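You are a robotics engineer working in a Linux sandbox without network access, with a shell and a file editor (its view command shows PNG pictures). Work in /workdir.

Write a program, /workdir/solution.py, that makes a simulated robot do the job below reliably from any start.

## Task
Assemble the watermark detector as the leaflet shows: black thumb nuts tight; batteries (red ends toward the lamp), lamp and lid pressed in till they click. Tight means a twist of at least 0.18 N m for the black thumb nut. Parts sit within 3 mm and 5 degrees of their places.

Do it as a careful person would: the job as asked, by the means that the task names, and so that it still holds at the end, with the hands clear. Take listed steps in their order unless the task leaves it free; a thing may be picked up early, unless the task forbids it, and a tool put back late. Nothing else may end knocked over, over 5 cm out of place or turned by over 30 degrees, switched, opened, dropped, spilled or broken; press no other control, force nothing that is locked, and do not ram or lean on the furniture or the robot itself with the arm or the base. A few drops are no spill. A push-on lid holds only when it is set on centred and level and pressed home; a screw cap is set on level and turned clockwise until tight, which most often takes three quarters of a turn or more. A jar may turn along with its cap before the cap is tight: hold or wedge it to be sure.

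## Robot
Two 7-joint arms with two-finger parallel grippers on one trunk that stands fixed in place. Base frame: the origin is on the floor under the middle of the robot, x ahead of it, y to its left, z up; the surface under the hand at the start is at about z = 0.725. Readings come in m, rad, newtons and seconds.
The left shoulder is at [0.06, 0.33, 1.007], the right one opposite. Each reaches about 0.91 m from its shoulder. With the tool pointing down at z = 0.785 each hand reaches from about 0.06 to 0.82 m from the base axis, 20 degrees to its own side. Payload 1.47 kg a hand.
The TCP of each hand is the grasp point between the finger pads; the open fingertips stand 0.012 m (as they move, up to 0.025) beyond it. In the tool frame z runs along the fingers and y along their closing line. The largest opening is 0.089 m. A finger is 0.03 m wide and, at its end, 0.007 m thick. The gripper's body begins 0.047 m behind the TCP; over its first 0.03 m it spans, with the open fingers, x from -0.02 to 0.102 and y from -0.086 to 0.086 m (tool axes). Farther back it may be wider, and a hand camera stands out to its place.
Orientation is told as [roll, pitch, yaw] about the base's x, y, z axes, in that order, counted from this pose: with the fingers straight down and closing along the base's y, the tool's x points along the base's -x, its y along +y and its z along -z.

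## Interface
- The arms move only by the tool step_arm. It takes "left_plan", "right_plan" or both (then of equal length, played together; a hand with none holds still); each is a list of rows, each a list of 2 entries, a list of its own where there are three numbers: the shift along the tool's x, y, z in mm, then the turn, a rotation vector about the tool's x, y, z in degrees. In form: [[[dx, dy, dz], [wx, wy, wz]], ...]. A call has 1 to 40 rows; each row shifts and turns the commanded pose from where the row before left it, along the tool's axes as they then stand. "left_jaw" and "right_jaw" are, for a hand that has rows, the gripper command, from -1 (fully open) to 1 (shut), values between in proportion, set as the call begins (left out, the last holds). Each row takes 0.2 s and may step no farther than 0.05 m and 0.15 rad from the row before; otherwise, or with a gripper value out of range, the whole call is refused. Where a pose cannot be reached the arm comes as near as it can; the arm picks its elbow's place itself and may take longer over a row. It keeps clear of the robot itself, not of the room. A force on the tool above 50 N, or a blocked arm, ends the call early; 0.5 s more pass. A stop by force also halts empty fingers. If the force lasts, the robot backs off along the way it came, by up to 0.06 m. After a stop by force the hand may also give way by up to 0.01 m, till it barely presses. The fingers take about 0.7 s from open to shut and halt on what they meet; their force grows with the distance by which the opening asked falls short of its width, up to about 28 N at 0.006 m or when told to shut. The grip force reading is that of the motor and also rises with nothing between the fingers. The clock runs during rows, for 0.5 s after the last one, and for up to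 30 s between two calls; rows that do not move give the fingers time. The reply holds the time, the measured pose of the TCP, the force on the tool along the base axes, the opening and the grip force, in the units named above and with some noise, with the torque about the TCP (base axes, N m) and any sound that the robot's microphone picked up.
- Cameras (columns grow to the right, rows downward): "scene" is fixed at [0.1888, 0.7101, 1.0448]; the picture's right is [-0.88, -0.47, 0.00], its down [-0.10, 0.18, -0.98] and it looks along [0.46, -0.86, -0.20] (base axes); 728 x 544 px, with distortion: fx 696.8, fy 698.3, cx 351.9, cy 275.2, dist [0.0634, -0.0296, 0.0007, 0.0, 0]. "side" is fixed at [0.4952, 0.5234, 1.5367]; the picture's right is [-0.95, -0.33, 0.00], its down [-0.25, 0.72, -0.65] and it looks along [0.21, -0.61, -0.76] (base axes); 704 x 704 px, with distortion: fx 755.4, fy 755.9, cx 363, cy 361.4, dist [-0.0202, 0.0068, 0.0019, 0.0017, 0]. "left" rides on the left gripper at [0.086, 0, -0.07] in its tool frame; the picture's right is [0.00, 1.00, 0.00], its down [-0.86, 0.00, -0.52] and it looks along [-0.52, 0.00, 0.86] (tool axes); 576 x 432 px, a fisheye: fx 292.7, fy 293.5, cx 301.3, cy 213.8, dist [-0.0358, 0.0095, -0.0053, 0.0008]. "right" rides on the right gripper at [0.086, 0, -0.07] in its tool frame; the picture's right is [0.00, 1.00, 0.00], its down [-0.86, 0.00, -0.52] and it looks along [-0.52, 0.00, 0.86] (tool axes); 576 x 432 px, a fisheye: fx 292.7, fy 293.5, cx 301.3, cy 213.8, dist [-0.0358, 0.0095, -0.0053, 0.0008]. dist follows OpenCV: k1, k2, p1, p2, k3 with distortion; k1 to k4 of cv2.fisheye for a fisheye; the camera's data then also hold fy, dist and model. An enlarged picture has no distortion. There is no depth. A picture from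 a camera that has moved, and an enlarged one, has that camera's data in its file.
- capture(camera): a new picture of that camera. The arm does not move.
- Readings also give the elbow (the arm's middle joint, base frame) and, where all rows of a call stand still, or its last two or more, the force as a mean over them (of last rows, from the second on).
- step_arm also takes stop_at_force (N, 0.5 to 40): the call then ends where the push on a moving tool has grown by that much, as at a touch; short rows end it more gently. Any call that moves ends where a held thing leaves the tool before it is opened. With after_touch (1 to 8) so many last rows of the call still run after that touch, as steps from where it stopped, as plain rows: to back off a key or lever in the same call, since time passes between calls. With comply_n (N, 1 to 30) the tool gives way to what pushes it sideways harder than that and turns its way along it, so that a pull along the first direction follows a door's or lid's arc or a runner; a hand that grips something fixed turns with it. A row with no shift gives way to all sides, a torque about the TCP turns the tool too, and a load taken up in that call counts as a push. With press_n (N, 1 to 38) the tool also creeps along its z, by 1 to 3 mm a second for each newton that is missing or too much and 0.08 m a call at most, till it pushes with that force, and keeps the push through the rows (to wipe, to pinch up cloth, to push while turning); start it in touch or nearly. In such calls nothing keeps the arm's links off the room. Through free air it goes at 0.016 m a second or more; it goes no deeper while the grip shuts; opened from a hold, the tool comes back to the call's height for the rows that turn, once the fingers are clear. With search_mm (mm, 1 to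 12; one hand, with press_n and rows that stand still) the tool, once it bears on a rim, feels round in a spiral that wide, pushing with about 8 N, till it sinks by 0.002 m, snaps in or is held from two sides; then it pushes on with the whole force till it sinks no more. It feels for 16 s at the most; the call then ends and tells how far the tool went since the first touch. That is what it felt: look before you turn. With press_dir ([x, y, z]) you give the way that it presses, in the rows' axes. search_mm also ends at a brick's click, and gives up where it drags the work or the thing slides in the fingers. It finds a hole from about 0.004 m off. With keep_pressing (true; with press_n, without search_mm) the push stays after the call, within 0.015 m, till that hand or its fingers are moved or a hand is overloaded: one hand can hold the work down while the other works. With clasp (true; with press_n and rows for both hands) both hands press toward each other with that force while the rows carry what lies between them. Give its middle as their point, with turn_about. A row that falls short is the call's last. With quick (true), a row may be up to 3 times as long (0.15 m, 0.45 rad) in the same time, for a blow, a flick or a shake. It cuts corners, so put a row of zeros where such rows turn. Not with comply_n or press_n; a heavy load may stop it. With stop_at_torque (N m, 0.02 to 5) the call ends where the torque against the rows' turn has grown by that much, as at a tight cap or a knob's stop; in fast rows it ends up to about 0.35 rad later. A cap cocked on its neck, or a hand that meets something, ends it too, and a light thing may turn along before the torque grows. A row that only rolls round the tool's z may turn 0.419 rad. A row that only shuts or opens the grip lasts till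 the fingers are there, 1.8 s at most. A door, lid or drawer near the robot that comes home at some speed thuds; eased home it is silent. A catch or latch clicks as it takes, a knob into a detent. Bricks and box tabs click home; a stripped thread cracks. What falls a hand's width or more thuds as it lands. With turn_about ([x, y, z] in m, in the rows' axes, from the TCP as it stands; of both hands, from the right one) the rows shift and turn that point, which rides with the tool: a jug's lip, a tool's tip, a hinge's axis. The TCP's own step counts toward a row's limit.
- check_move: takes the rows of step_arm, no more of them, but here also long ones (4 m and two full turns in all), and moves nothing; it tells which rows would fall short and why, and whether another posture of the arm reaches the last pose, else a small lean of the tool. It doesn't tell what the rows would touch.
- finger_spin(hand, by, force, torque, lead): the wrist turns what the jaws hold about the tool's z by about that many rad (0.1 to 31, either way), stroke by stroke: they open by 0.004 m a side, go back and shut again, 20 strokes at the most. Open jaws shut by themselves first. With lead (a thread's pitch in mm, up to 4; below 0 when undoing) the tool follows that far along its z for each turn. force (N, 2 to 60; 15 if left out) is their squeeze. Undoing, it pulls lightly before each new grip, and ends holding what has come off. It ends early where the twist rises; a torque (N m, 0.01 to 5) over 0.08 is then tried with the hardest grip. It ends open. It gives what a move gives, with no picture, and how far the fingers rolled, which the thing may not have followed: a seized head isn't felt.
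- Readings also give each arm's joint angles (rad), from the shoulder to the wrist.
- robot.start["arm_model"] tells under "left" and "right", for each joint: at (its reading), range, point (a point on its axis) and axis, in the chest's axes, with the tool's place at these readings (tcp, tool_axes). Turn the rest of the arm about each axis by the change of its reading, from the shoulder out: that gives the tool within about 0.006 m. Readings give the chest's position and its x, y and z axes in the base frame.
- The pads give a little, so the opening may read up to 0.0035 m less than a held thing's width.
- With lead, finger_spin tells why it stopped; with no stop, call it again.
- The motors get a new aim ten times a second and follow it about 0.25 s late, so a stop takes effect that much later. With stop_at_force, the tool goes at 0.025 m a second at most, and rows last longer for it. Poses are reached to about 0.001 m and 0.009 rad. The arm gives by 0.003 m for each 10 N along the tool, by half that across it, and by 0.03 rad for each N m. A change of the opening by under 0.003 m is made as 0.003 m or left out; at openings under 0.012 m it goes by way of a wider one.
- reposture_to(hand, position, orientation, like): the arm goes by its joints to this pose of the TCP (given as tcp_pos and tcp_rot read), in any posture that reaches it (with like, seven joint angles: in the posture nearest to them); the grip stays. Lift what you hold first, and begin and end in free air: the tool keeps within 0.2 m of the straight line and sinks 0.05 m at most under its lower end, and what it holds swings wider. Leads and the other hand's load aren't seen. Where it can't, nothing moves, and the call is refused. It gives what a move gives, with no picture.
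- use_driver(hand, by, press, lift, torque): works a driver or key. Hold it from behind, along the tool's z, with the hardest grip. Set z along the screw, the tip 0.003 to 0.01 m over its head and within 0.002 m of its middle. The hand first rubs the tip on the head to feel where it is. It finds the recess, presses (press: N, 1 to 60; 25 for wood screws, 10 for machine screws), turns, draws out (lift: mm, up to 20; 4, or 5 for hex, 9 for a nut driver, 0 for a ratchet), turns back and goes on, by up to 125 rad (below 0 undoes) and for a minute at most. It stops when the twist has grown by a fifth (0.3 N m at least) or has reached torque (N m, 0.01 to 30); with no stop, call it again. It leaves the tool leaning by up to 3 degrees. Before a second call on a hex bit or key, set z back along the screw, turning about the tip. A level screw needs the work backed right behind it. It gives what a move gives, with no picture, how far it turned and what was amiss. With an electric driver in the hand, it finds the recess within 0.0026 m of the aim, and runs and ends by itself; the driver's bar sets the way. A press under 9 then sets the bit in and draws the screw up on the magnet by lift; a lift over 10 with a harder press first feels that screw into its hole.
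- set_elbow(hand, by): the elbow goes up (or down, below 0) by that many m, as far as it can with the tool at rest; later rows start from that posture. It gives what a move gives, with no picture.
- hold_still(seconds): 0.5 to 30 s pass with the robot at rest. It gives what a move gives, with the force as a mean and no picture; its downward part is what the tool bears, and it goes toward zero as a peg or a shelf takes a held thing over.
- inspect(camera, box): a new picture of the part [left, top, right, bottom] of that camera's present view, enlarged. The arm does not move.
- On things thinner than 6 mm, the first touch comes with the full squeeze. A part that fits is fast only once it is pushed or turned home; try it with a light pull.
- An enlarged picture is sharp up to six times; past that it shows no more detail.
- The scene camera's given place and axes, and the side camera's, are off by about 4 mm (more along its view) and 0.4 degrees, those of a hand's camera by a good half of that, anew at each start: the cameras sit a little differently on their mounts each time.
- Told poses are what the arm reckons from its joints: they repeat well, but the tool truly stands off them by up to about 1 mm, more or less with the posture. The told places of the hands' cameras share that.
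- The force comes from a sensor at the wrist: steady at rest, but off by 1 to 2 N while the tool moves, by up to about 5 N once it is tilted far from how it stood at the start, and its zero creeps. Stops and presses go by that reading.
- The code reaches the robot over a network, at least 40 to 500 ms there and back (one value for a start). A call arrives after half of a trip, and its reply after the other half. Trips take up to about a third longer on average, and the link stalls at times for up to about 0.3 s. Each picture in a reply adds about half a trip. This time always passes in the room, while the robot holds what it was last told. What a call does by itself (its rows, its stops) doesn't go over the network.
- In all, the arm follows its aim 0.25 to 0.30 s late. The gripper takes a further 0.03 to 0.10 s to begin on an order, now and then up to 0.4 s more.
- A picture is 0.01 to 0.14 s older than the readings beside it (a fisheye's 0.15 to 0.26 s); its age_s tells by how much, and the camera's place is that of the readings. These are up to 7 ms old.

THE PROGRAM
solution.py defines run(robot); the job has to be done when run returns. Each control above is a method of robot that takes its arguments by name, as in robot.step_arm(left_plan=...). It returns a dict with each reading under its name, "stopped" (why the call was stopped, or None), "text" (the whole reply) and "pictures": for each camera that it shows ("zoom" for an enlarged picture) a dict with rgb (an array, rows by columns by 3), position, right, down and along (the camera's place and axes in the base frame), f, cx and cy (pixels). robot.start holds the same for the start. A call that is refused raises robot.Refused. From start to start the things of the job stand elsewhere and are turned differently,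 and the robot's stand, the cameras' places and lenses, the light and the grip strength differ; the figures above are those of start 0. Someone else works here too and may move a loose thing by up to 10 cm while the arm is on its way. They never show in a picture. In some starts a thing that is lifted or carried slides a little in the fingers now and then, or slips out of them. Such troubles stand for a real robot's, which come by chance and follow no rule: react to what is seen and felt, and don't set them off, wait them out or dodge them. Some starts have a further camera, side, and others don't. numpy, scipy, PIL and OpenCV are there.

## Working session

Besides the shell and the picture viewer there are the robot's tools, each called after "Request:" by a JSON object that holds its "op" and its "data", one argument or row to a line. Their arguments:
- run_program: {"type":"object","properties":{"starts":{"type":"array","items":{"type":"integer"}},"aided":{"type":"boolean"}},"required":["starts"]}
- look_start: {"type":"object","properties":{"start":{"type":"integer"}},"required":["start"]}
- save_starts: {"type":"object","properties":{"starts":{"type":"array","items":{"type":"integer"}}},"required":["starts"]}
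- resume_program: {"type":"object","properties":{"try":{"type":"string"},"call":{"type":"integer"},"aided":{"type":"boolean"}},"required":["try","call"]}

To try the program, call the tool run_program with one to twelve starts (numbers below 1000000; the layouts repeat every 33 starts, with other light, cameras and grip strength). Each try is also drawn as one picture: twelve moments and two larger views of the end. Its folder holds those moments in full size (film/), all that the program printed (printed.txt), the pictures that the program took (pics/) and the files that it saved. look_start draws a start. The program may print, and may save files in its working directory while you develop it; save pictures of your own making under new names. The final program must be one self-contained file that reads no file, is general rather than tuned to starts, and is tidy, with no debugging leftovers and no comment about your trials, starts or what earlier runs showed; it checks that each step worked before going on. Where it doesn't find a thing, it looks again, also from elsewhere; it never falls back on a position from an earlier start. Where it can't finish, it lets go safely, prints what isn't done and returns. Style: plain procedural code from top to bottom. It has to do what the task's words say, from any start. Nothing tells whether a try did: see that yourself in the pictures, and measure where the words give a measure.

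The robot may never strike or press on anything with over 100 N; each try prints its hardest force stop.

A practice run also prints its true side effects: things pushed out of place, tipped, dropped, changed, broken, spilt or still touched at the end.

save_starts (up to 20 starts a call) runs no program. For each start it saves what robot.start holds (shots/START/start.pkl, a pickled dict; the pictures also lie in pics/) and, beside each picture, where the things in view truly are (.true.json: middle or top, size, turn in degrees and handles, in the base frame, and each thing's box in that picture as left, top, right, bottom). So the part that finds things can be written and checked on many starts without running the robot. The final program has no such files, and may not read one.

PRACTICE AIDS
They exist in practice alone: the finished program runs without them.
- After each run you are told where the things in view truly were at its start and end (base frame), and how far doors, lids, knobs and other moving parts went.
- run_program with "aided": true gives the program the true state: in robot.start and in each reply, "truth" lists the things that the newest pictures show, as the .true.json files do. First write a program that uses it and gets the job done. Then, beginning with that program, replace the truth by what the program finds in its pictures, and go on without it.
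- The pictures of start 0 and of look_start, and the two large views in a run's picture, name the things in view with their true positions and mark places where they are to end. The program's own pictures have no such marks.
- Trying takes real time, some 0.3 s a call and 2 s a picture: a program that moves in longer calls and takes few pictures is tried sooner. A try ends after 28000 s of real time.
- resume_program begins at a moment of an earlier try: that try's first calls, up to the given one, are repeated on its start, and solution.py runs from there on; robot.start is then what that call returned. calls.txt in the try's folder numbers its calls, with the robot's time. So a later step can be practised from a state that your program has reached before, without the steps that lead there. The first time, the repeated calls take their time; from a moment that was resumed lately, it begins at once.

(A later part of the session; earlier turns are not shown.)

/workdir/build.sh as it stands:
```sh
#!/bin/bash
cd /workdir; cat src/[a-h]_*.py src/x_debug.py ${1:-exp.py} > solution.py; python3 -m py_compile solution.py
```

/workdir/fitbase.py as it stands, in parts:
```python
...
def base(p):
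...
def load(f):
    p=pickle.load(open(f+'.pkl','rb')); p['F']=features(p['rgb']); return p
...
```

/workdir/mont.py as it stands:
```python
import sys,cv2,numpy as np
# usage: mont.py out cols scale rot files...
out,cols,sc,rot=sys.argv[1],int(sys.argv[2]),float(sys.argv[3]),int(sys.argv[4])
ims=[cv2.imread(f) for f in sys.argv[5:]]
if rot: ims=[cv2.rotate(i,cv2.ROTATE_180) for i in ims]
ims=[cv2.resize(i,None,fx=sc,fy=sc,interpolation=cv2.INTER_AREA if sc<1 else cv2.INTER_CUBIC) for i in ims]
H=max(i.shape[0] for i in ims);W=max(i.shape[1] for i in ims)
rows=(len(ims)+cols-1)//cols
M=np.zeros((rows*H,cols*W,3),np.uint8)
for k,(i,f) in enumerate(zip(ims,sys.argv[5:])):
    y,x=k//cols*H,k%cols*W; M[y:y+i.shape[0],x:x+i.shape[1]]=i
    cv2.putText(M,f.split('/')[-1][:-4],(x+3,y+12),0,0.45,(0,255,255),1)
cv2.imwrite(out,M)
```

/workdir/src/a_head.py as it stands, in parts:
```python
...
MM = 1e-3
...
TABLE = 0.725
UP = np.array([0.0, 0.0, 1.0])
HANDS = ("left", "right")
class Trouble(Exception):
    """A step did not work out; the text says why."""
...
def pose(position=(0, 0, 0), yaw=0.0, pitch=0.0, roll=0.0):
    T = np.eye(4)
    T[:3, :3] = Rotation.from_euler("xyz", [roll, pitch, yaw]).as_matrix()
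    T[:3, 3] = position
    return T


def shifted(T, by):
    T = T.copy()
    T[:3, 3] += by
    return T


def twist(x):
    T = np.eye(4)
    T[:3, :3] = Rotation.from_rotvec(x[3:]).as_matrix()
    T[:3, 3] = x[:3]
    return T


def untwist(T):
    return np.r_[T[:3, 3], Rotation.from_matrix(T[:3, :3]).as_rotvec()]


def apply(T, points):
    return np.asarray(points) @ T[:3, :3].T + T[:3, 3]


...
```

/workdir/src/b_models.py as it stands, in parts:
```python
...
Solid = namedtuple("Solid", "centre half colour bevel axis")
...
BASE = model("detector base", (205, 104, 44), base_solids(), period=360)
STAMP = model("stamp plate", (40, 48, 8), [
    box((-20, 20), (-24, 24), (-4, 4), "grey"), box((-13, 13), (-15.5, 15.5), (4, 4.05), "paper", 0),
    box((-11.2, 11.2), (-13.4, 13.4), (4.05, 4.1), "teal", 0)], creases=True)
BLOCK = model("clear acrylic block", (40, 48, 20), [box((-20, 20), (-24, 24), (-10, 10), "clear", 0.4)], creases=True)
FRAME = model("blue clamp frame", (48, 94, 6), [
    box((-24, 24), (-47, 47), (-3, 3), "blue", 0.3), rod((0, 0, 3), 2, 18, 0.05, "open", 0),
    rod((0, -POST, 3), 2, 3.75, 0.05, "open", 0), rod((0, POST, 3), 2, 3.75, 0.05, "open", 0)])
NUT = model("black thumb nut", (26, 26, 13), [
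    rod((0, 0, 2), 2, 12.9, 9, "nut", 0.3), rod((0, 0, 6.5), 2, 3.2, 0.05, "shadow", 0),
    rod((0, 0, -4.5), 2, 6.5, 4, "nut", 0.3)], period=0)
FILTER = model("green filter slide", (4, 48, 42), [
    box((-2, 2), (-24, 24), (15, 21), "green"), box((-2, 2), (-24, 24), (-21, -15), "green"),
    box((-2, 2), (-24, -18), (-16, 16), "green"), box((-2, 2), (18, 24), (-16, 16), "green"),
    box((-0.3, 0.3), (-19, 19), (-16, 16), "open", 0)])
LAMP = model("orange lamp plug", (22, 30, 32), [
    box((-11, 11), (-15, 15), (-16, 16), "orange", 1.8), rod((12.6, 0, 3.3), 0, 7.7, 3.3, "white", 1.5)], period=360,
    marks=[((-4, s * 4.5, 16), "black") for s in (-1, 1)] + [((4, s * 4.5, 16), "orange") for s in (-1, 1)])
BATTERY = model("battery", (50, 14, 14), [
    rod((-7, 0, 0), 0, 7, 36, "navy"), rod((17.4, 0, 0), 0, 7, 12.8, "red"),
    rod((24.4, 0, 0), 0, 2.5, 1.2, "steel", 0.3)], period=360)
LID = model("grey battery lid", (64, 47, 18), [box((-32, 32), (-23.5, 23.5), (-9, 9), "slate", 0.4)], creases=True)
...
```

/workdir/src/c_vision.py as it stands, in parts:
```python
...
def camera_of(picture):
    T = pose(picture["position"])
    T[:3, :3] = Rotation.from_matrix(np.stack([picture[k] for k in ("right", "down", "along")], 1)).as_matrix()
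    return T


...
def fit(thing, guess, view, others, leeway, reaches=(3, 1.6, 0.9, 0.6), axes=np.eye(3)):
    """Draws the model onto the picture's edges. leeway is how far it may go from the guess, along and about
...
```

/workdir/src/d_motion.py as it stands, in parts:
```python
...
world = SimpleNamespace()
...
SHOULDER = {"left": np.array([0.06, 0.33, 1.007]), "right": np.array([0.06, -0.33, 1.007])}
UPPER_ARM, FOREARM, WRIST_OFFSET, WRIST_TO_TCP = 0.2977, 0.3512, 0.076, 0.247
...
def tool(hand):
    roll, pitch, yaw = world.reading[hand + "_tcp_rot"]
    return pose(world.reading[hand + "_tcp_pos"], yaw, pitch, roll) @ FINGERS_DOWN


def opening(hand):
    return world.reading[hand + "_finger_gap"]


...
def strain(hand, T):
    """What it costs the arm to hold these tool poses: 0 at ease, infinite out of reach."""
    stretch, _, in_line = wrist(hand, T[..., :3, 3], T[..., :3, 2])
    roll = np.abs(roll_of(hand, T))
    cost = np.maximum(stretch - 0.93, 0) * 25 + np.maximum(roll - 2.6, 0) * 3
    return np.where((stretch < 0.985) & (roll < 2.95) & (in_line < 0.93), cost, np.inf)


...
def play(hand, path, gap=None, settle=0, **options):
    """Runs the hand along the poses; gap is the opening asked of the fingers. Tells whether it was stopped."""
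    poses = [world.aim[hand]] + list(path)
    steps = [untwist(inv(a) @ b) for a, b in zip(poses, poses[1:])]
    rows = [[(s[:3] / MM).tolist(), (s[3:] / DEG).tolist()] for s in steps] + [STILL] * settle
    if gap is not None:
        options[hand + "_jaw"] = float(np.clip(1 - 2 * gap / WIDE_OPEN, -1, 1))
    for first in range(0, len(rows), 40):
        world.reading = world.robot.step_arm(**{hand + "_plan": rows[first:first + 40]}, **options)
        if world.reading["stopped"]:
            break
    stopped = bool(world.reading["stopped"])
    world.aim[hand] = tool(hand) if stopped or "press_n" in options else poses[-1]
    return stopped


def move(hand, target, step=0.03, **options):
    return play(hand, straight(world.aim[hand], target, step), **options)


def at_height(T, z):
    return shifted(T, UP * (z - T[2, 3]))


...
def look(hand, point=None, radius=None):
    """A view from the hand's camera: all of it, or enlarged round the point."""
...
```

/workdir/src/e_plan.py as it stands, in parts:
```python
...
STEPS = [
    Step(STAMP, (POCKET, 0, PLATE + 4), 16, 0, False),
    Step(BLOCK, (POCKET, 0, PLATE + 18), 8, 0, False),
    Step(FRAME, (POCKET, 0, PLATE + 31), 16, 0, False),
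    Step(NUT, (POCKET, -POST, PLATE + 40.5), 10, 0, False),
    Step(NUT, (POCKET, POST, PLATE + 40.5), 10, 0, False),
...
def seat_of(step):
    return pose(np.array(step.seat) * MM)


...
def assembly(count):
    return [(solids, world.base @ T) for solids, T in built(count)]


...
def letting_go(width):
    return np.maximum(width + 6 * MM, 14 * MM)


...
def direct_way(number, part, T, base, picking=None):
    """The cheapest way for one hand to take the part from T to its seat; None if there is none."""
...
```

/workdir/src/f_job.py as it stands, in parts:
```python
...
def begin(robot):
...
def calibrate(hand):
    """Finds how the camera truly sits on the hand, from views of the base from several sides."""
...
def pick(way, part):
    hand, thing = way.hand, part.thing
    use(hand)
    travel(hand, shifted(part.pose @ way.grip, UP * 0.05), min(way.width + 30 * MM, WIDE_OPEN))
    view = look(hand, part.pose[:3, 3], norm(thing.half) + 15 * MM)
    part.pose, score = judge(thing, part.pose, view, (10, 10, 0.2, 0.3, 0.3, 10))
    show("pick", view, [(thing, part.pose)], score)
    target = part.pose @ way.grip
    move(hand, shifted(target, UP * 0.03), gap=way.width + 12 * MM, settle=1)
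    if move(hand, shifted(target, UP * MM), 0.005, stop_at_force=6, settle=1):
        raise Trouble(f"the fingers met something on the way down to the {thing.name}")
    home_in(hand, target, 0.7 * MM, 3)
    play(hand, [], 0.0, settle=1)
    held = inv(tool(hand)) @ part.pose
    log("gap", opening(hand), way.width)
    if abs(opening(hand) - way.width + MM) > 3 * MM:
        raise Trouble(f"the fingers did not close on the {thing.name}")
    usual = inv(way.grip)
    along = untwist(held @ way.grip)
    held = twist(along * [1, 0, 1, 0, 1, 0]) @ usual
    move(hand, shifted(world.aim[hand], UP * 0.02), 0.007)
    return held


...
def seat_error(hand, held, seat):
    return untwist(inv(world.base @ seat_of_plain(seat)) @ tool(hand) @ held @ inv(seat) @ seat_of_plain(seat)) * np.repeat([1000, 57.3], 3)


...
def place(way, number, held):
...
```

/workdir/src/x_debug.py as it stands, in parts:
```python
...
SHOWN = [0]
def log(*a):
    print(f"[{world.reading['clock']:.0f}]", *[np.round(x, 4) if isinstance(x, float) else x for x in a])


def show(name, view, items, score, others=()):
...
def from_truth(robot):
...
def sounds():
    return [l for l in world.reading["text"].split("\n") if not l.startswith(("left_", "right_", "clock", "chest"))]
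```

```bash
cd /workdir && python3 - <<'EOF'
s=open('src/d_motion.py').read()
s=s.replace('''    cost = np.maximum(stretch - 0.93, 0) * 25 + np.maximum(roll - 2.6, 0) * 3
    return np.where((stretch < 0.985) & (roll < 2.95) & (in_line < 0.93), cost, np.inf)''','''    out = T[..., :3, 3] - WRIST_TO_TCP * T[..., :3, 2] - SHOULDER[hand]
    across = np.arctan2(-out[..., 1] * np.sign(SHOULDER[hand][1]), out[..., 0])
    cost = np.maximum(stretch - 0.93, 0) * 25 + np.maximum(roll - 2.6, 0) * 3 + np.maximum(across - 0.6, 0) * 3
    return np.where((stretch < 0.985) & (roll < 2.95) & (in_line < 0.93) & (across < 0.9), cost, np.inf)''')
s=s.replace('''        world.aim[hand] = tool(hand)
        raise Trouble(f"the {hand} hand did not''','''        world.aim[hand] = tool(hand)
        log(world.reading["text"], off)
        raise Trouble(f"the {hand} hand did not''')
open('src/d_motion.py','w').write(s)
s=open('src/f_job.py').read()
s=s.replace('''    move(hand, shifted(world.aim[hand], UP * 0.02), 0.007)
    return held''','''    inhand(hand, thing, held)
    move(hand, shifted(world.aim[hand], UP * 0.02), 0.007, settle=2)
    inhand(hand, thing, held)
    return held''')
open('src/f_job.py','w').write(s)
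EOF
cat >> src/x_debug.py <<'EOF'
def peek(point, radius=0.05):
    pic = world.robot.start["pictures"].get("scene") or world.robot.capture(camera="scene")["pictures"]["scene"]
    c = apply(inv(camera_of(pic)), point)
    u, v = pic["f"] * c[0] / c[2] + pic["cx"], pic["f"] * c[1] / c[2] + pic["cy"]
    h = int(max(30, pic["f"] * radius / c[2]))
    u, v = int(np.clip(u, h, 728 - h)), int(np.clip(v, h, 544 - h))
    z = world.robot.inspect(camera="scene", box=[u - h, v - h, u + h, v + h])["pictures"]["zoom"]
    SHOWN[0] += 1
    cv2.imwrite(f"v{SHOWN[0]:03d}_peek.jpg", z["rgb"][..., ::-1])


def inhand(hand, thing, held):
    view = look(hand, (tool(hand) @ held)[:3, 3], 0.05)
    T, share = max((fit(thing, shifted(tool(hand) @ held, UP * dz), view, [], (3, 3, 3, 3, 3, 3)) for dz in (0, -0.003, 0.003)), key=lambda f: f[1])
    show("inhand", view, [(thing, T)], share)
    log("  tool", tool(hand)[:3, 3] * 1000, "part", T[:3, 3] * 1000, "in tool", (inv(tool(hand)) @ T)[:3, 3] * 1000, "expected", held[:3, 3] * 1000, opening(hand), world.reading[hand + "_contact_force"])
    peek(T[:3, 3])


EOF
./build.sh
```

```text
(no output)
```

Request:
{"op": "run_program", "data": {
  "starts": [24],
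  "aided": true
}}

```text
start 24: the program ran to its end; ended at 210 s after 114 calls; force stops 0; side effects: clamp nut is still touched; picture: runs/012_start24/film.png
truly, at the start (base frame, m): detector base middle [0.459, 0.079, 0.758], turned 20.0 degrees; stamp plate middle [0.46, -0.136, 0.729], turned -55.0 degrees; clear acrylic block middle [0.357, -0.169, 0.735], turned -96.0 degrees; blue clamp frame middle [0.599, -0.07, 0.74], turned -63.0 degrees; green filter slide middle [0.614, 0.291, 0.756], turned -115.0 degrees; black thumb nut middle [0.576, -0.146, 0.731], turned 3.0 degrees; black thumb nut middle [0.463, -0.038, 0.731], turned 83.0 degrees; orange lamp plug middle [0.628, 0.127, 0.741], turned -95.0 degrees; battery middle [0.446, 0.324, 0.736], turned -79.0 degrees; battery middle [0.497, 0.334, 0.736], turned -79.0 degrees; grey battery lid middle [0.366, 0.239, 0.734], turned 11.0 degrees; filter holder middle [0.614, 0.291, 0.735], turned -25.0 degrees; battery rest middle [0.47, 0.329, 0.729], turned -79.0 degrees; frame rest middle [0.599, -0.07, 0.731], turned -63.0 degrees; purple index tab middle [0.495, -0.355, 0.738], turned -81.0 degrees; orange index tab middle [0.42, -0.355, 0.738], turned -99.0 degrees
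truly, at the end (base frame, m): detector base middle [0.46, 0.079, 0.758], turned 20.0 degrees; stamp plate middle [0.519, 0.1, 0.751], turned 20.0 degrees; clear acrylic block middle [0.518, 0.1, 0.765], turned -160.0 degrees; blue clamp frame middle [0.519, 0.099, 0.778], turned 19.0 degrees; green filter slide middle [0.614, 0.291, 0.756], turned -115.0 degrees; black thumb nut middle [0.531, 0.065, 0.793], turned 140.0 degrees; black thumb nut middle [0.463, -0.038, 0.731], turned 83.0 degrees; orange lamp plug middle [0.628, 0.127, 0.741], turned -95.0 degrees; battery middle [0.446, 0.324, 0.736], turned -79.0 degrees; battery middle [0.497, 0.334, 0.736], turned -79.0 degrees; grey battery lid middle [0.366, 0.239, 0.734], turned 11.0 degrees; frame rest middle [0.599, -0.07, 0.731], turned -63.0 degrees; filter holder middle [0.614, 0.291, 0.735], turned -25.0 degrees; battery rest middle [0.47, 0.329, 0.729], turned -79.0 degrees; leaflet middle [0.831, 0.036, 0.858], turned -91.0 degrees; purple index tab middle [0.495, -0.355, 0.738], turned -81.0 degrees
0.39 -0.31  0.26  0.01  0.2 ]
[131] STEP blue clamp frame left 0.1954 0.048
[143] v025_pick ['blue clamp frame'] 0.99
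[153] gap 0.0481 0.048
[153] v026_inhand ['blue clamp frame'] 0.96
[153]   tool [600.1 -68.9 753.3] part [600.01 -69.69 740.21] in tool [-0.38  0.66 13.09] expected [-0.52  0.   13.13] 0.0481 [0.0, 0.0, -0.1]
[155] v028_inhand ['blue clamp frame'] 0.98
[155]   tool [599.7 -68.9 773.1] part [599.47 -69.58 760.24] in tool [-0.46  0.53 12.86] expected [-0.52  0.   13.13] 0.0481 [0.2, -0.1, -0.8]
[161] v030_place ['detector base', 'blue clamp frame'] [0.82 0.88]
[161]   base [460.33  79.56 724.97] 18.9097 in hand moved [-1.01  1.18 -0.28 -0.29 -0.2   0.3 ]
[163] v031_place ['detector base', 'blue clamp frame'] [0.86 0.87]
[163]   base [460.09  79.62 724.98] 18.8772 in hand moved [ 0.34 -0.19 -0.02  0.05  0.07 -0.06]
[168]   over [-0.03  0.02 18.82 -0.06 -0.25  0.18]
[171]   down True [ 0.25 -0.09  0.32 -0.06 -0.25 -0.22] [0.1, -0.1, 0.5]
[171] ["left joints allow a turn about the tool's z of: [6.109, -1.396]", "stopped in row 11 (left hand): the force on the tool changed by as much as was asked; the commanded pose now lies on the row's line, as far along as the tool got"]
[174] v032_after ['detector base', 'blue clamp frame'] [0.71 0.98]
[174]   sits [-0.07 -0.28  0.11 -0.11 -0.   -0.57]
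[174] STEP black thumb nut right 0.3753 0.026
[183] v033_pick ['black thumb nut'] 0.57
[189] gap 0.0264 0.026
[189] v034_inhand ['black thumb nut'] 0.75
[189]   tool [ 575.9 -145.6  753.2] part [ 576.71 -146.23  733.21] in tool [ 0.91 -0.29 20.  ] expected [ 0.04 -0.   21.69] 0.0264 [0.0, 0.0, 0.2]
[192] v036_inhand ['black thumb nut'] 0.8
[192]   tool [ 575.4 -145.8  772.9] part [ 576.65 -146.19  753.33] in tool [ 0.93 -0.79 19.58] expected [ 0.04 -0.   21.69] 0.0264 [-0.1, 0.1, -0.1]
[198] v038_place ['detector base', 'black thumb nut'] [0.88 0.7 ]
[198]   base [459.42  80.14 724.97] 19.4397 in hand moved [-0.38 -0.14 -0.06 -0.02 -0.36  0.  ]
[200] v039_place ['detector base', 'black thumb nut'] [0.86 0.79]
[200]   base [459.47  80.01 724.92] 19.4334 in hand moved [ 0.51  0.05 -0.09  0.01 -0.59  0.  ]
[208]   over [ 0.36 -0.28 12.25  0.1  -0.09  0.37]
[210]   down True [-0.34 -0.57  5.95  0.04 -0.18  0.37] [-0.2, 0.0, 0.6]
[210] ["right joints allow a turn about the tool's z of: [4.189, -2.793]", "stopped in row 7 (right hand): the force on the tool changed by as much as was asked; the commanded pose now lies on the row's line, as far along as the tool got"]
```

```bash
cd /workdir; sed -n '/STEP stamp/,/STEP blue/p' runs/012_start24/printed.txt | cut -c1-220; python3 mont.py /tmp/m.png 4 0.65 0 runs/012_start24/v01[0-5]*.jpg runs/012_start24/v02[23]*.jpg runs/012_start24/v03[1679]*.jpg
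```

```text
[61] STEP stamp plate right 0.7738 0.04
[68] v009_pick ['stamp plate'] 0.81
[74] gap 0.0401 0.04
[74] v010_inhand ['stamp plate'] 0.88
[74]   tool [ 460.2 -135.8  751.2] part [ 459.99 -135.65  729.4 ] in tool [-0.13 -0.29 21.8 ] expected [-0.28  0.   22.1 ] 0.0401 [0.1, -0.2, 0.3]
[77] v012_inhand ['stamp plate'] 0.89
[77]   tool [ 460.3 -136.2  770.8] part [ 460.02 -135.91  748.86] in tool [-0.11 -0.44 21.94] expected [-0.28  0.   22.1 ] 0.0401 [0.0, 0.0, -0.4]
[83] v014_place ['detector base', 'stamp plate'] [0.72 0.98]
[83]   base [459.51  79.22 724.96] 19.4713 in hand moved [-0.48  0.07 -0.26 -0.08 -0.59  0.22]
[85] v015_place ['detector base', 'stamp plate'] [0.71 0.97]
[85]   base [459.23  79.12 724.99] 19.476 in hand moved [ 0.61 -0.17 -0.25 -0.03  0.27  0.09]
[89]   over [-0.15  0.01 19.12 -0.03 -0.11  0.02]
[92]   down False [ 0.13 -0.09  0.12 -0.03 -0.11 -0.09] [-0.6, -0.7, 2.5]
[92] ["right joints allow a turn about the tool's z of: [4.712, -2.269]"]
[96] v016_after ['detector base', 'stamp plate'] [0.79 0.88]
[96]   sits [ 0.43 -0.66 -0.48  0.38 -0.02 -0.05]
[96] STEP clear acrylic block right 0.4901 0.04
[102] v017_pick ['clear acrylic block'] 0.99
[109] gap 0.0401 0.04
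[109] v018_inhand ['clear acrylic block'] 0.88
[109]   tool [ 360.5 -168.5  758.2] part [ 357.37 -167.22  735.63] in tool [ 1.6  -0.9  22.75] expected [ 2.44  0.   23.39] 0.0401 [0.1, -0.1, 0.1]
[112] v020_inhand ['clear acrylic block'] 0.94
[112]   tool [ 360.1 -169.   778.1] part [ 356.27 -167.91  754.51] in tool [ 1.16 -0.63 23.89] expected [ 2.44  0.   23.39] 0.0401 [0.1, 0.1, -0.5]
[117] v022_place ['detector base', 'clear acrylic block'] [0.91 0.82]
[117]   base [459.89  79.71 724.95] 19.6157 in hand moved [-0.73 -1.    0.08 -0.06 -0.43  0.24]
[119] v023_place ['detector base', 'clear acrylic block'] [0.88 0.88]
[119]   base [459.65  79.69 725.08] 19.6203 in hand moved [ 0.13  0.24 -0.07 -0.05 -0.24 -0.02]
[126]   over [-0.    0.28 10.57  0.17  0.03  0.17]
[128]   down False [ 0.53  0.63 -0.35 -0.12 -0.08  0.21] [0.1, 0.0, 2.5]
[128] ["right joints allow a turn about the tool's z of: [1.745, -5.411]"]
[131] v024_after ['detector base', 'clear acrylic block'] [0.75 0.99]
[131]   sits [ 0.13  0.39 -0.31  0.26  0.01  0.2 ]
[131] STEP blue clamp frame left 0.1954 0.048
```

View /tmp/m.png

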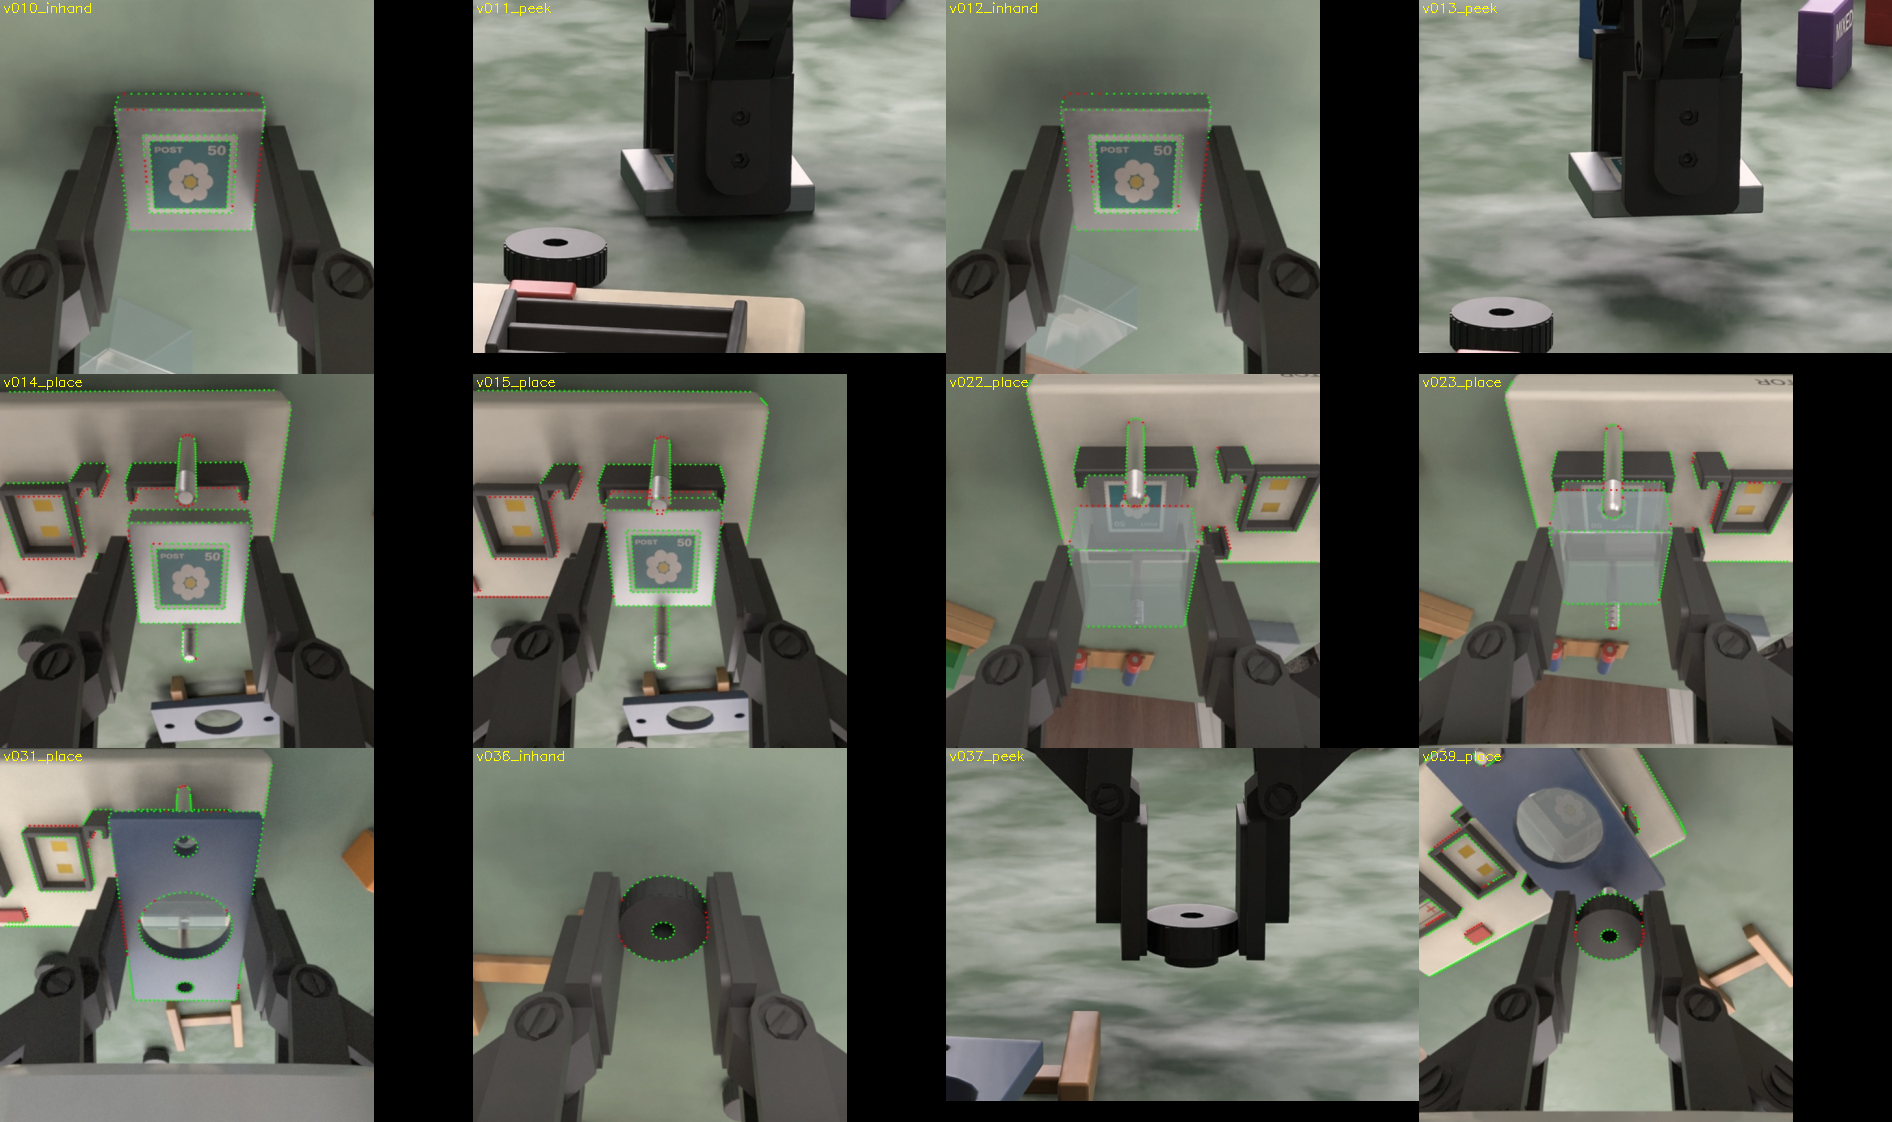

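```bash
cd /workdir && cat > exp2.py <<'EOF'
def run(robot):
    world.robot, world.reading = robot, robot.start
    hand = "right"
    def rep():
        r = world.reading
        log(r[hand + "_tcp_pos"], r[hand + "_tcp_rot"], r[hand + "_contact_force"], r[hand + "_torque"], r[hand + "_finger_gap"], sounds())
    rep()
    peek(np.array([0.531, 0.065, 0.793]), 0.04)
    for i in range(4):
        world.reading = robot.finger_spin(hand=hand, by=12.56, lead=1.0, torque=0.25)
        rep()
        peek(np.array([0.531, 0.065, 0.793]), 0.04)
EOF
./build.sh exp2.py; tail -1 runs/012_start24/calls.txt
```

```text
114 209.9 s step_arm
```

Request:
{"op": "resume_program", "data": {
  "try": "012_start24",
  "call": 114
}}

```text
start 24: the program ran to its end; ended at 409 s after 14 calls; force stops 0; side effects: none; picture: runs/013_start24/film.png
truly, at the start (base frame, m): detector base middle [0.459, 0.079, 0.758], turned 20.0 degrees; stamp plate middle [0.46, -0.136, 0.729], turned -55.0 degrees; clear acrylic block middle [0.357, -0.169, 0.735], turned -96.0 degrees; blue clamp frame middle [0.599, -0.07, 0.74], turned -63.0 degrees; green filter slide middle [0.614, 0.291, 0.756], turned -115.0 degrees; black thumb nut middle [0.576, -0.146, 0.731], turned 3.0 degrees; black thumb nut middle [0.463, -0.038, 0.731], turned 83.0 degrees; orange lamp plug middle [0.628, 0.127, 0.741], turned -95.0 degrees; battery middle [0.446, 0.324, 0.736], turned -79.0 degrees; battery middle [0.497, 0.334, 0.736], turned -79.0 degrees; grey battery lid middle [0.366, 0.239, 0.734], turned 11.0 degrees; filter holder middle [0.614, 0.291, 0.735], turned -25.0 degrees; battery rest middle [0.47, 0.329, 0.729], turned -79.0 degrees; frame rest middle [0.599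, -0.07, 0.731], turned -63.0 degrees; purple index tab middle [0.495, -0.355, 0.738], turned -81.0 degrees; orange index tab middle [0.42, -0.355, 0.738], turned -99.0 degrees
truly, at the end (base frame, m): detector base middle [0.46, 0.083, 0.758], turned 15.0 degrees; stamp plate middle [0.52, 0.099, 0.751], turned 15.0 degrees; clear acrylic block middle [0.52, 0.1, 0.765], turned -165.0 degrees; blue clamp frame middle [0.521, 0.098, 0.784], turned 14.0 degrees; green filter slide middle [0.614, 0.291, 0.756], turned -115.0 degrees; black thumb nut middle [0.53, 0.064, 0.786], turned 12.0 degrees; black thumb nut middle [0.463, -0.038, 0.731], turned 83.0 degrees; orange lamp plug middle [0.628, 0.127, 0.741], turned -95.0 degrees; battery middle [0.446, 0.324, 0.736], turned -79.0 degrees; battery middle [0.497, 0.334, 0.736], turned -79.0 degrees; grey battery lid middle [0.366, 0.239, 0.734], turned 11.0 degrees; frame rest middle [0.599, -0.07, 0.731], turned -63.0 degrees; filter holder middle [0.614, 0.291, 0.735], turned -25.0 degrees; battery rest middle [0.47, 0.329, 0.729], turned -79.0 degrees; leaflet middle [0.831, 0.036, 0.858], turned -91.0 degrees; purple index tab middle [0.495, -0.355, 0.738], turned -81.0 degrees
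[210] [0.5306, 0.0651, 0.8147] [0.002, 0.021, -1.801] [-0.2, 0.0, 0.6] [-0.05, -0.04, -0.02] 0.0264 ["right joints allow a turn about the tool's z of: [4.189, -2.793]", "stopped in row 7 (right hand): the force on the tool changed by as much as was asked; the commanded pose now lies on the row's line, as far along as the tool got"]
[252] [0.5307, 0.0656, 0.8138] [0.001, -0.024, 1.344] [0.1, 0.1, 0.0] [-0.01, 0.02, -0.01] 0.0401 ['fingers rolled: 12.566', 'strokes: 5']
[302] [0.53, 0.0644, 0.813] [-0.016, -0.026, 1.351] [0.0, 0.1, -0.1] [-0.02, 0.0, -0.01] 0.0395 ['fingers rolled: 12.566', 'strokes: 5']
[352] [0.5302, 0.0644, 0.8109] [-0.017, -0.025, 1.363] [-0.1, 0.0, 0.0] [-0.01, -0.02, -0.01] 0.0388 ['fingers rolled: 12.566', 'strokes: 5']
[408] [0.5293, 0.0634, 0.8091] [-0.019, 0.009, -2.747] [-0.3, 0.1, -0.1] [-0.02, -0.04, -0.01] 0.0391 ['fingers rolled: 7.837', 'strokes: 6', 'stopped: the twist at the wrist rose to the torque asked for']
```

```bash
cd /workdir; python3 mont.py /tmp/m.png 3 0.8 0 runs/013_start24/v*.jpg
```

```text
(no output)
```

View /tmp/m.png

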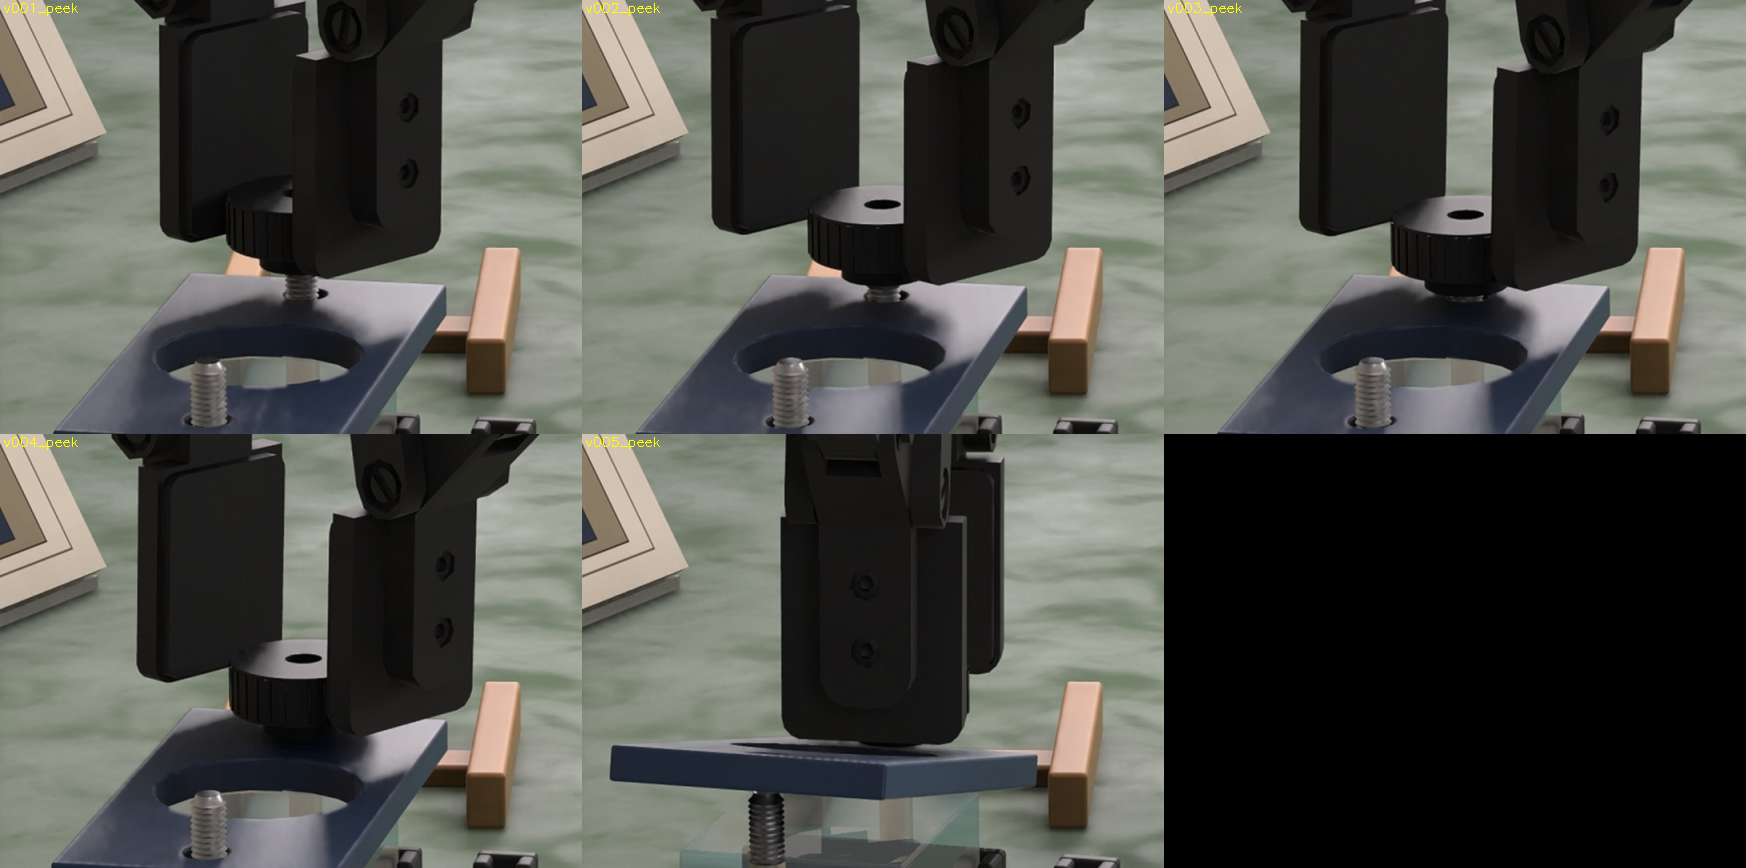

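```bash
cd /workdir
sed -i 's/rod((0, 0, -4.5), 2, 6.5, 4, "nut", 0.3)/rod((0, 0, -4.5), 2, 7.5, 4, "nut", 0.3)/' src/b_models.py
python3 - <<'EOF'
s=open('/workdir/src/f_job.py').read()
s=s.replace('''    inhand(hand, thing, held)
    move(hand, shifted(world.aim[hand], UP * 0.02), 0.007, settle=2)
    inhand(hand, thing, held)
''','''    move(hand, shifted(world.aim[hand], UP * 0.02), 0.007)
''')
open('/workdir/src/f_job.py','w').write(s)
EOF
cat >> src/x_debug.py <<'EOF'
class Counting:
    def __init__(self, robot, n=0):
        self.r, self.n, self.start, self.Refused = robot, n, robot.start, robot.Refused

    def __getattr__(self, name):
        def call(**kw):
            self.n += 1
            return getattr(self.r, name)(**kw)
        return call


ALL = {t.name: t for t in (BASE, STAMP, BLOCK, FRAME, NUT, FILTER, LAMP, BATTERY, LID)}


def freeze(x):
    if isinstance(x, Solid):
        return ("solid", tuple(x))
    if isinstance(x, SimpleNamespace):
        return ("thing", x.name) if hasattr(x, "edges") else ("ns", freeze(vars(x)))
    if isinstance(x, dict):
        return {k: freeze(v) for k, v in x.items()}
    if isinstance(x, list):
        return [freeze(v) for v in x]
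    if isinstance(x, tuple):
        return ("tuple", [freeze(v) for v in x])
    return x


def thaw(x):
    if isinstance(x, dict):
        return {k: thaw(v) for k, v in x.items()}
    if isinstance(x, list):
        return [thaw(v) for v in x]
    if isinstance(x, tuple):
        k, v = x
        return Solid(*v) if k == "solid" else ALL[v] if k == "thing" else SimpleNamespace(**thaw(v)) if k == "ns" else tuple(thaw(v))
    return x


def checkpoint(name, **extra):
    d = {k: v for k, v in vars(world).items() if k not in ("robot", "seatings")}
    pickle.dump(freeze(dict(world=d, extra=extra, n=world.robot.n)), open(f"cp_{name}.pk", "wb"))
    log("CHECKPOINT", name, "call", world.robot.n)


def restore(robot, path):
    d = thaw(pickle.load(open("/workdir/runs/" + path, "rb")))
    vars(world).update(d["world"])
    world.robot, world.seatings = Counting(robot, d["n"]), {}
    return SimpleNamespace(**d["extra"])


def rep(hand, *a):
    r = world.reading
    log(*a, np.array(r[hand + "_tcp_pos"]) * 1000, r[hand + "_tcp_rot"], r[hand + "_contact_force"], r[hand + "_torque"], r[hand + "_finger_gap"], [x for x in sounds() if "joints allow" not in x])


def after(hand, number):
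    step = STEPS[number]
    view = look(hand, apply(world.base, np.array(step.seat) * MM), 0.07)
    world.base, share = fit(BASE, at_height(world.base, TABLE), view, assembly(number + 1)[1:], (3, 3, 0.1, 0.03, 0.03, 2))
    T, s2 = max((fit(step.thing, shifted(world.base @ seat_of(step), UP * dz), view, assembly(number), (0.3, 0.3, 3, 2, 2, 2)) for dz in (0, 0.003, 0.006)), key=lambda f: f[1])
    show("after", view, [(BASE, world.base), (step.thing, T)], (share, s2), assembly(number) + [(step.thing.solids, T)])
    log("  sits", untwist(inv(world.base @ seat_of(step)) @ T) * np.repeat([1000, 57.3], 3))


def fetch(number):
    step = STEPS[number]
    ways = [(direct_way(number, p, p.pose, world.base), p) for p in world.loose if p.thing is step.thing]
    way, part = min([w for w in ways if w[0]], key=lambda w: w[0].cost)
    log("STEP", step.thing.name, way.hand, way.cost, way.width, untwist(way.grip)[:3] * 1000)
    held = pick(way, part)
    world.loose[:] = [p for p in world.loose if p is not part]
    return way, held


EOF
cat > exp.py <<'EOF'
def run(robot):
    robot = Counting(robot)
    begin(robot)
    from_truth(robot)
    for hand in HANDS:
        calibrate(hand)
    for number in range(5):
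        step = STEPS[number]
        way, held = fetch(number)
        held = place(way, number, held)
        hand = way.hand
        if step.thing is NUT:
            checkpoint(f"nut{number}", way=way, held=held)
            world.reading = robot.finger_spin(hand=hand, by=31.0, lead=1.0, torque=0.05)
            world.aim[hand] = tool(hand)
            rep(hand)
            play(hand, [], 0.045, settle=2)
            after(hand, number)
            checkpoint(f"spun{number}", way=way, held=held)
            if number == 4:
                return
        play(hand, [], letting_go(way.width), settle=2)
        move(hand, shifted(world.aim[hand], UP * 0.05), 0.015, settle=2)
        after(hand, number)
EOF
./build.sh
```

```text
(no output)
```

Request:
{"op": "run_program", "data": {
  "starts": [24],
  "aided": true
}}

```text
start 24: the program ran to its end; ended at 326 s after 122 calls; force stops 0; side effects: none; picture: runs/014_start24/film.png
truly, at the start (base frame, m): detector base middle [0.459, 0.079, 0.758], turned 20.0 degrees; stamp plate middle [0.46, -0.136, 0.729], turned -55.0 degrees; clear acrylic block middle [0.357, -0.169, 0.735], turned -96.0 degrees; blue clamp frame middle [0.599, -0.07, 0.74], turned -63.0 degrees; green filter slide middle [0.614, 0.291, 0.756], turned -115.0 degrees; black thumb nut middle [0.576, -0.146, 0.731], turned 3.0 degrees; black thumb nut middle [0.463, -0.038, 0.731], turned 83.0 degrees; orange lamp plug middle [0.628, 0.127, 0.741], turned -95.0 degrees; battery middle [0.446, 0.324, 0.736], turned -79.0 degrees; battery middle [0.497, 0.334, 0.736], turned -79.0 degrees; grey battery lid middle [0.366, 0.239, 0.734], turned 11.0 degrees; filter holder middle [0.614, 0.291, 0.735], turned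 -25.0 degrees; battery rest middle [0.47, 0.329, 0.729], turned -79.0 degrees; frame rest middle [0.599, -0.07, 0.731], turned -63.0 degrees; purple index tab middle [0.495, -0.355, 0.738], turned -81.0 degrees; orange index tab middle [0.42, -0.355, 0.738], turned -99.0 degrees
truly, at the end (base frame, m): detector base middle [0.459, 0.079, 0.758], turned 20.0 degrees; stamp plate middle [0.518, 0.1, 0.751], turned 20.0 degrees; clear acrylic block middle [0.518, 0.1, 0.765], turned -160.0 degrees; blue clamp frame middle [0.519, 0.1, 0.778], turned 19.0 degrees; green filter slide middle [0.614, 0.291, 0.756], turned -115.0 degrees; black thumb nut middle [0.595, 0.116, 0.731], turned 10.0 degrees; black thumb nut middle [0.506, 0.135, 0.79], turned 172.0 degrees; orange lamp plug middle [0.628, 0.127, 0.741], turned -95.0 degrees; battery middle [0.446, 0.324, 0.736], turned -79.0 degrees; battery middle [0.497, 0.334, 0.736], turned -79.0 degrees; grey battery lid middle [0.366, 0.239, 0.734], turned 11.0 degrees; filter holder middle [0.614, 0.291, 0.735], turned -25.0 degrees; battery rest middle [0.47, 0.329, 0.729], turned -79.0 degrees; frame rest middle [0.599, -0.07, 0.731], turned -63.0 degrees; green index tab middle [0.42, -0.42, 0.738], turned -88.0 degrees; comb rail middle [0.49, -0.493, 0.759], turned 0.0 degrees
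1 0.048
[148] v018_place ['detector base', 'blue clamp frame'] [0.8  0.91]
[148]   base [460.32  79.58 725.  ] 18.9295 in hand moved [-1.38  1.15 -0.49 -0.23 -0.35  0.48]
[150] v019_place ['detector base', 'blue clamp frame'] [0.81 0.91]
[150]   base [460.15  79.5  724.99] 18.8537 in hand moved [ 0.17 -0.27 -0.03  0.06  0.12 -0.01]
[158]   over [-0.59  0.14 18.79 -0.23 -0.42  0.09]
[161]   down False [ 0.52 -0.34  0.59 -0.23 -0.42  0.09] [-0.6, 0.3, 2.6]
[164] v020_after ['detector base', 'blue clamp frame'] [0.74 1.  ]
[164]   sits [ 0.55 -0.42 -0.18 -0.06 -0.14 -0.23]
[164] STEP black thumb nut right 0.376 0.026 [-0.    0.   21.85]
[173] v021_pick ['black thumb nut'] 0.57
[179] gap 0.0264 0.026
[186] v022_place ['detector base', 'black thumb nut'] [0.89 0.74]
[186]   base [459.57  80.04 724.97] 19.4287 in hand moved [ 0.14 -0.12 -0.04  0.01 -0.36  0.  ]
[188] v023_place ['detector base', 'black thumb nut'] [0.88 0.77]
[188]   base [459.47  79.96 724.92] 19.3997 in hand moved [ 0.51  0.07 -0.09  0.01 -0.6   0.  ]
[191]   over [-0.21  0.05 12.06  0.08  0.08  0.12]
[193]   down True [ 0.52  0.01 10.06  0.08  0.08  0.12] [-0.3, -0.2, 0.5]
[193] CHECKPOINT nut3 call 93
[213] [531.4  67.9 817.3] [-0.016, 0.014, -2.508] [0.0, 0.0, 0.1] [0.0, -0.01, 0.01] 0.0 ['fingers rolled: 3.84', 'strokes: 2', 'stopped: the grip shut on nothing']
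[215] v024_after ['detector base', 'black thumb nut'] [0.8 0.1]
[215]   sits [-0.02  0.01  6.88 -0.04 -0.04 -0.  ]
[215] CHECKPOINT spun3 call 96
[219] v025_after ['detector base', 'black thumb nut'] [0.77 0.07]
[219]   sits [ 0.03  0.02 -1.85 -0.13  0.17  0.  ]
[219] STEP black thumb nut left 0.5056 0.026 [ 0.    0.   21.85]
[235] v026_pick ['black thumb nut'] 0.56
[241] gap 0.026 0.026
[248] v027_place ['detector base', 'black thumb nut'] [0.7  0.79]
[248]   base [459.78  78.57 724.84] 19.253 in hand moved [ 0.57  0.93 -0.07  0.06 -0.3  -0.  ]
[250] v028_place ['detector base', 'black thumb nut'] [0.57 0.83]
[250]   base [459.81  78.65 724.95] 19.235 in hand moved [ 0.89  0.01 -0.06  0.01 -0.35  0.  ]
[258]   over [ 0.   -0.31 12.63 -0.    0.29  0.29]
[260]   down True [ 0.1   0.16  6.03 -0.1   0.22  0.29] [0.1, 0.2, 0.5]
[260] CHECKPOINT nut4 call 119
[324] [506.1 134.8 812.2] [-0.009, -0.002, 0.11] [0.1, 0.1, -0.2] [-0.01, 0.02, 0.01] 0.0388 ['fingers rolled: 19.722', 'strokes: 7']
[326] v029_after ['detector base', 'black thumb nut'] [0.79 0.75]
[326]   sits [-0.04 -0.05  3.51 -0.18 -0.72  0.01]
[326] CHECKPOINT spun4 call 122
```

```bash
cd /workdir; cat > exp2.py <<'EOF'
def spin(hand, turns, window=2.4):
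    left = turns * 2 * np.pi
    first = True
    while left > 0.05:
        joint = world.reading[hand + "_joint angles"][6]
        roll = joint * (1 if hand == "right" else -1)
        by = min(left, window - roll)
        if by > 0.3:
            n = int(by / 0.4) + 1
            path = [world.aim[hand] @ twist(np.array([0, 0, by / 2 / np.pi * MM, 0, 0, by]) * (i + 1) / n) for i in range(n)]
            play(hand, path, stop_at_torque=0.12)
            rep(hand, "fwd", by, world.reading[hand + "_joint angles"][6])
            left -= by
        if left > 0.05:
            play(hand, [], 0.036, settle=1)
            back = min(left, 2 * window)
            n = int(back / 0.4) + 1
            play(hand, [world.aim[hand] @ pose(yaw=-back * (i + 1) / n) for i in range(n)])
            play(hand, [], 0.0, settle=1)
            rep(hand, "back")


def run(robot):
    x = restore(robot, "014_start24/cp_nut3.pk")
    way, held, hand = x.way, x.held, x.way.hand
    play(hand, [], settle=2, press_n=5, search_mm=2)
    rep(hand, "search", seat_error(hand, held, way.seat))
    checkpoint("on", way=way, held=held)
    spin(hand, 5)
    play(hand, [], 0.045, settle=2)
    after(hand, 3)
    move(hand, shifted(world.aim[hand], UP * 0.05), 0.015, settle=2)
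    after(hand, 3)
    checkpoint("spun3", way=way, held=held)
    way, held = fetch(4)
    held = place(way, 4, held)
    hand = way.hand
    if seat_error(hand, held, way.seat)[2] > 8:
        play(hand, [], settle=2, press_n=5, search_mm=2)
        rep(hand, "search", seat_error(hand, held, way.seat))
    spin(hand, 5)
    checkpoint("spun4", way=way, held=held)
EOF
./build.sh exp2.py
```

```text
(no output)
```

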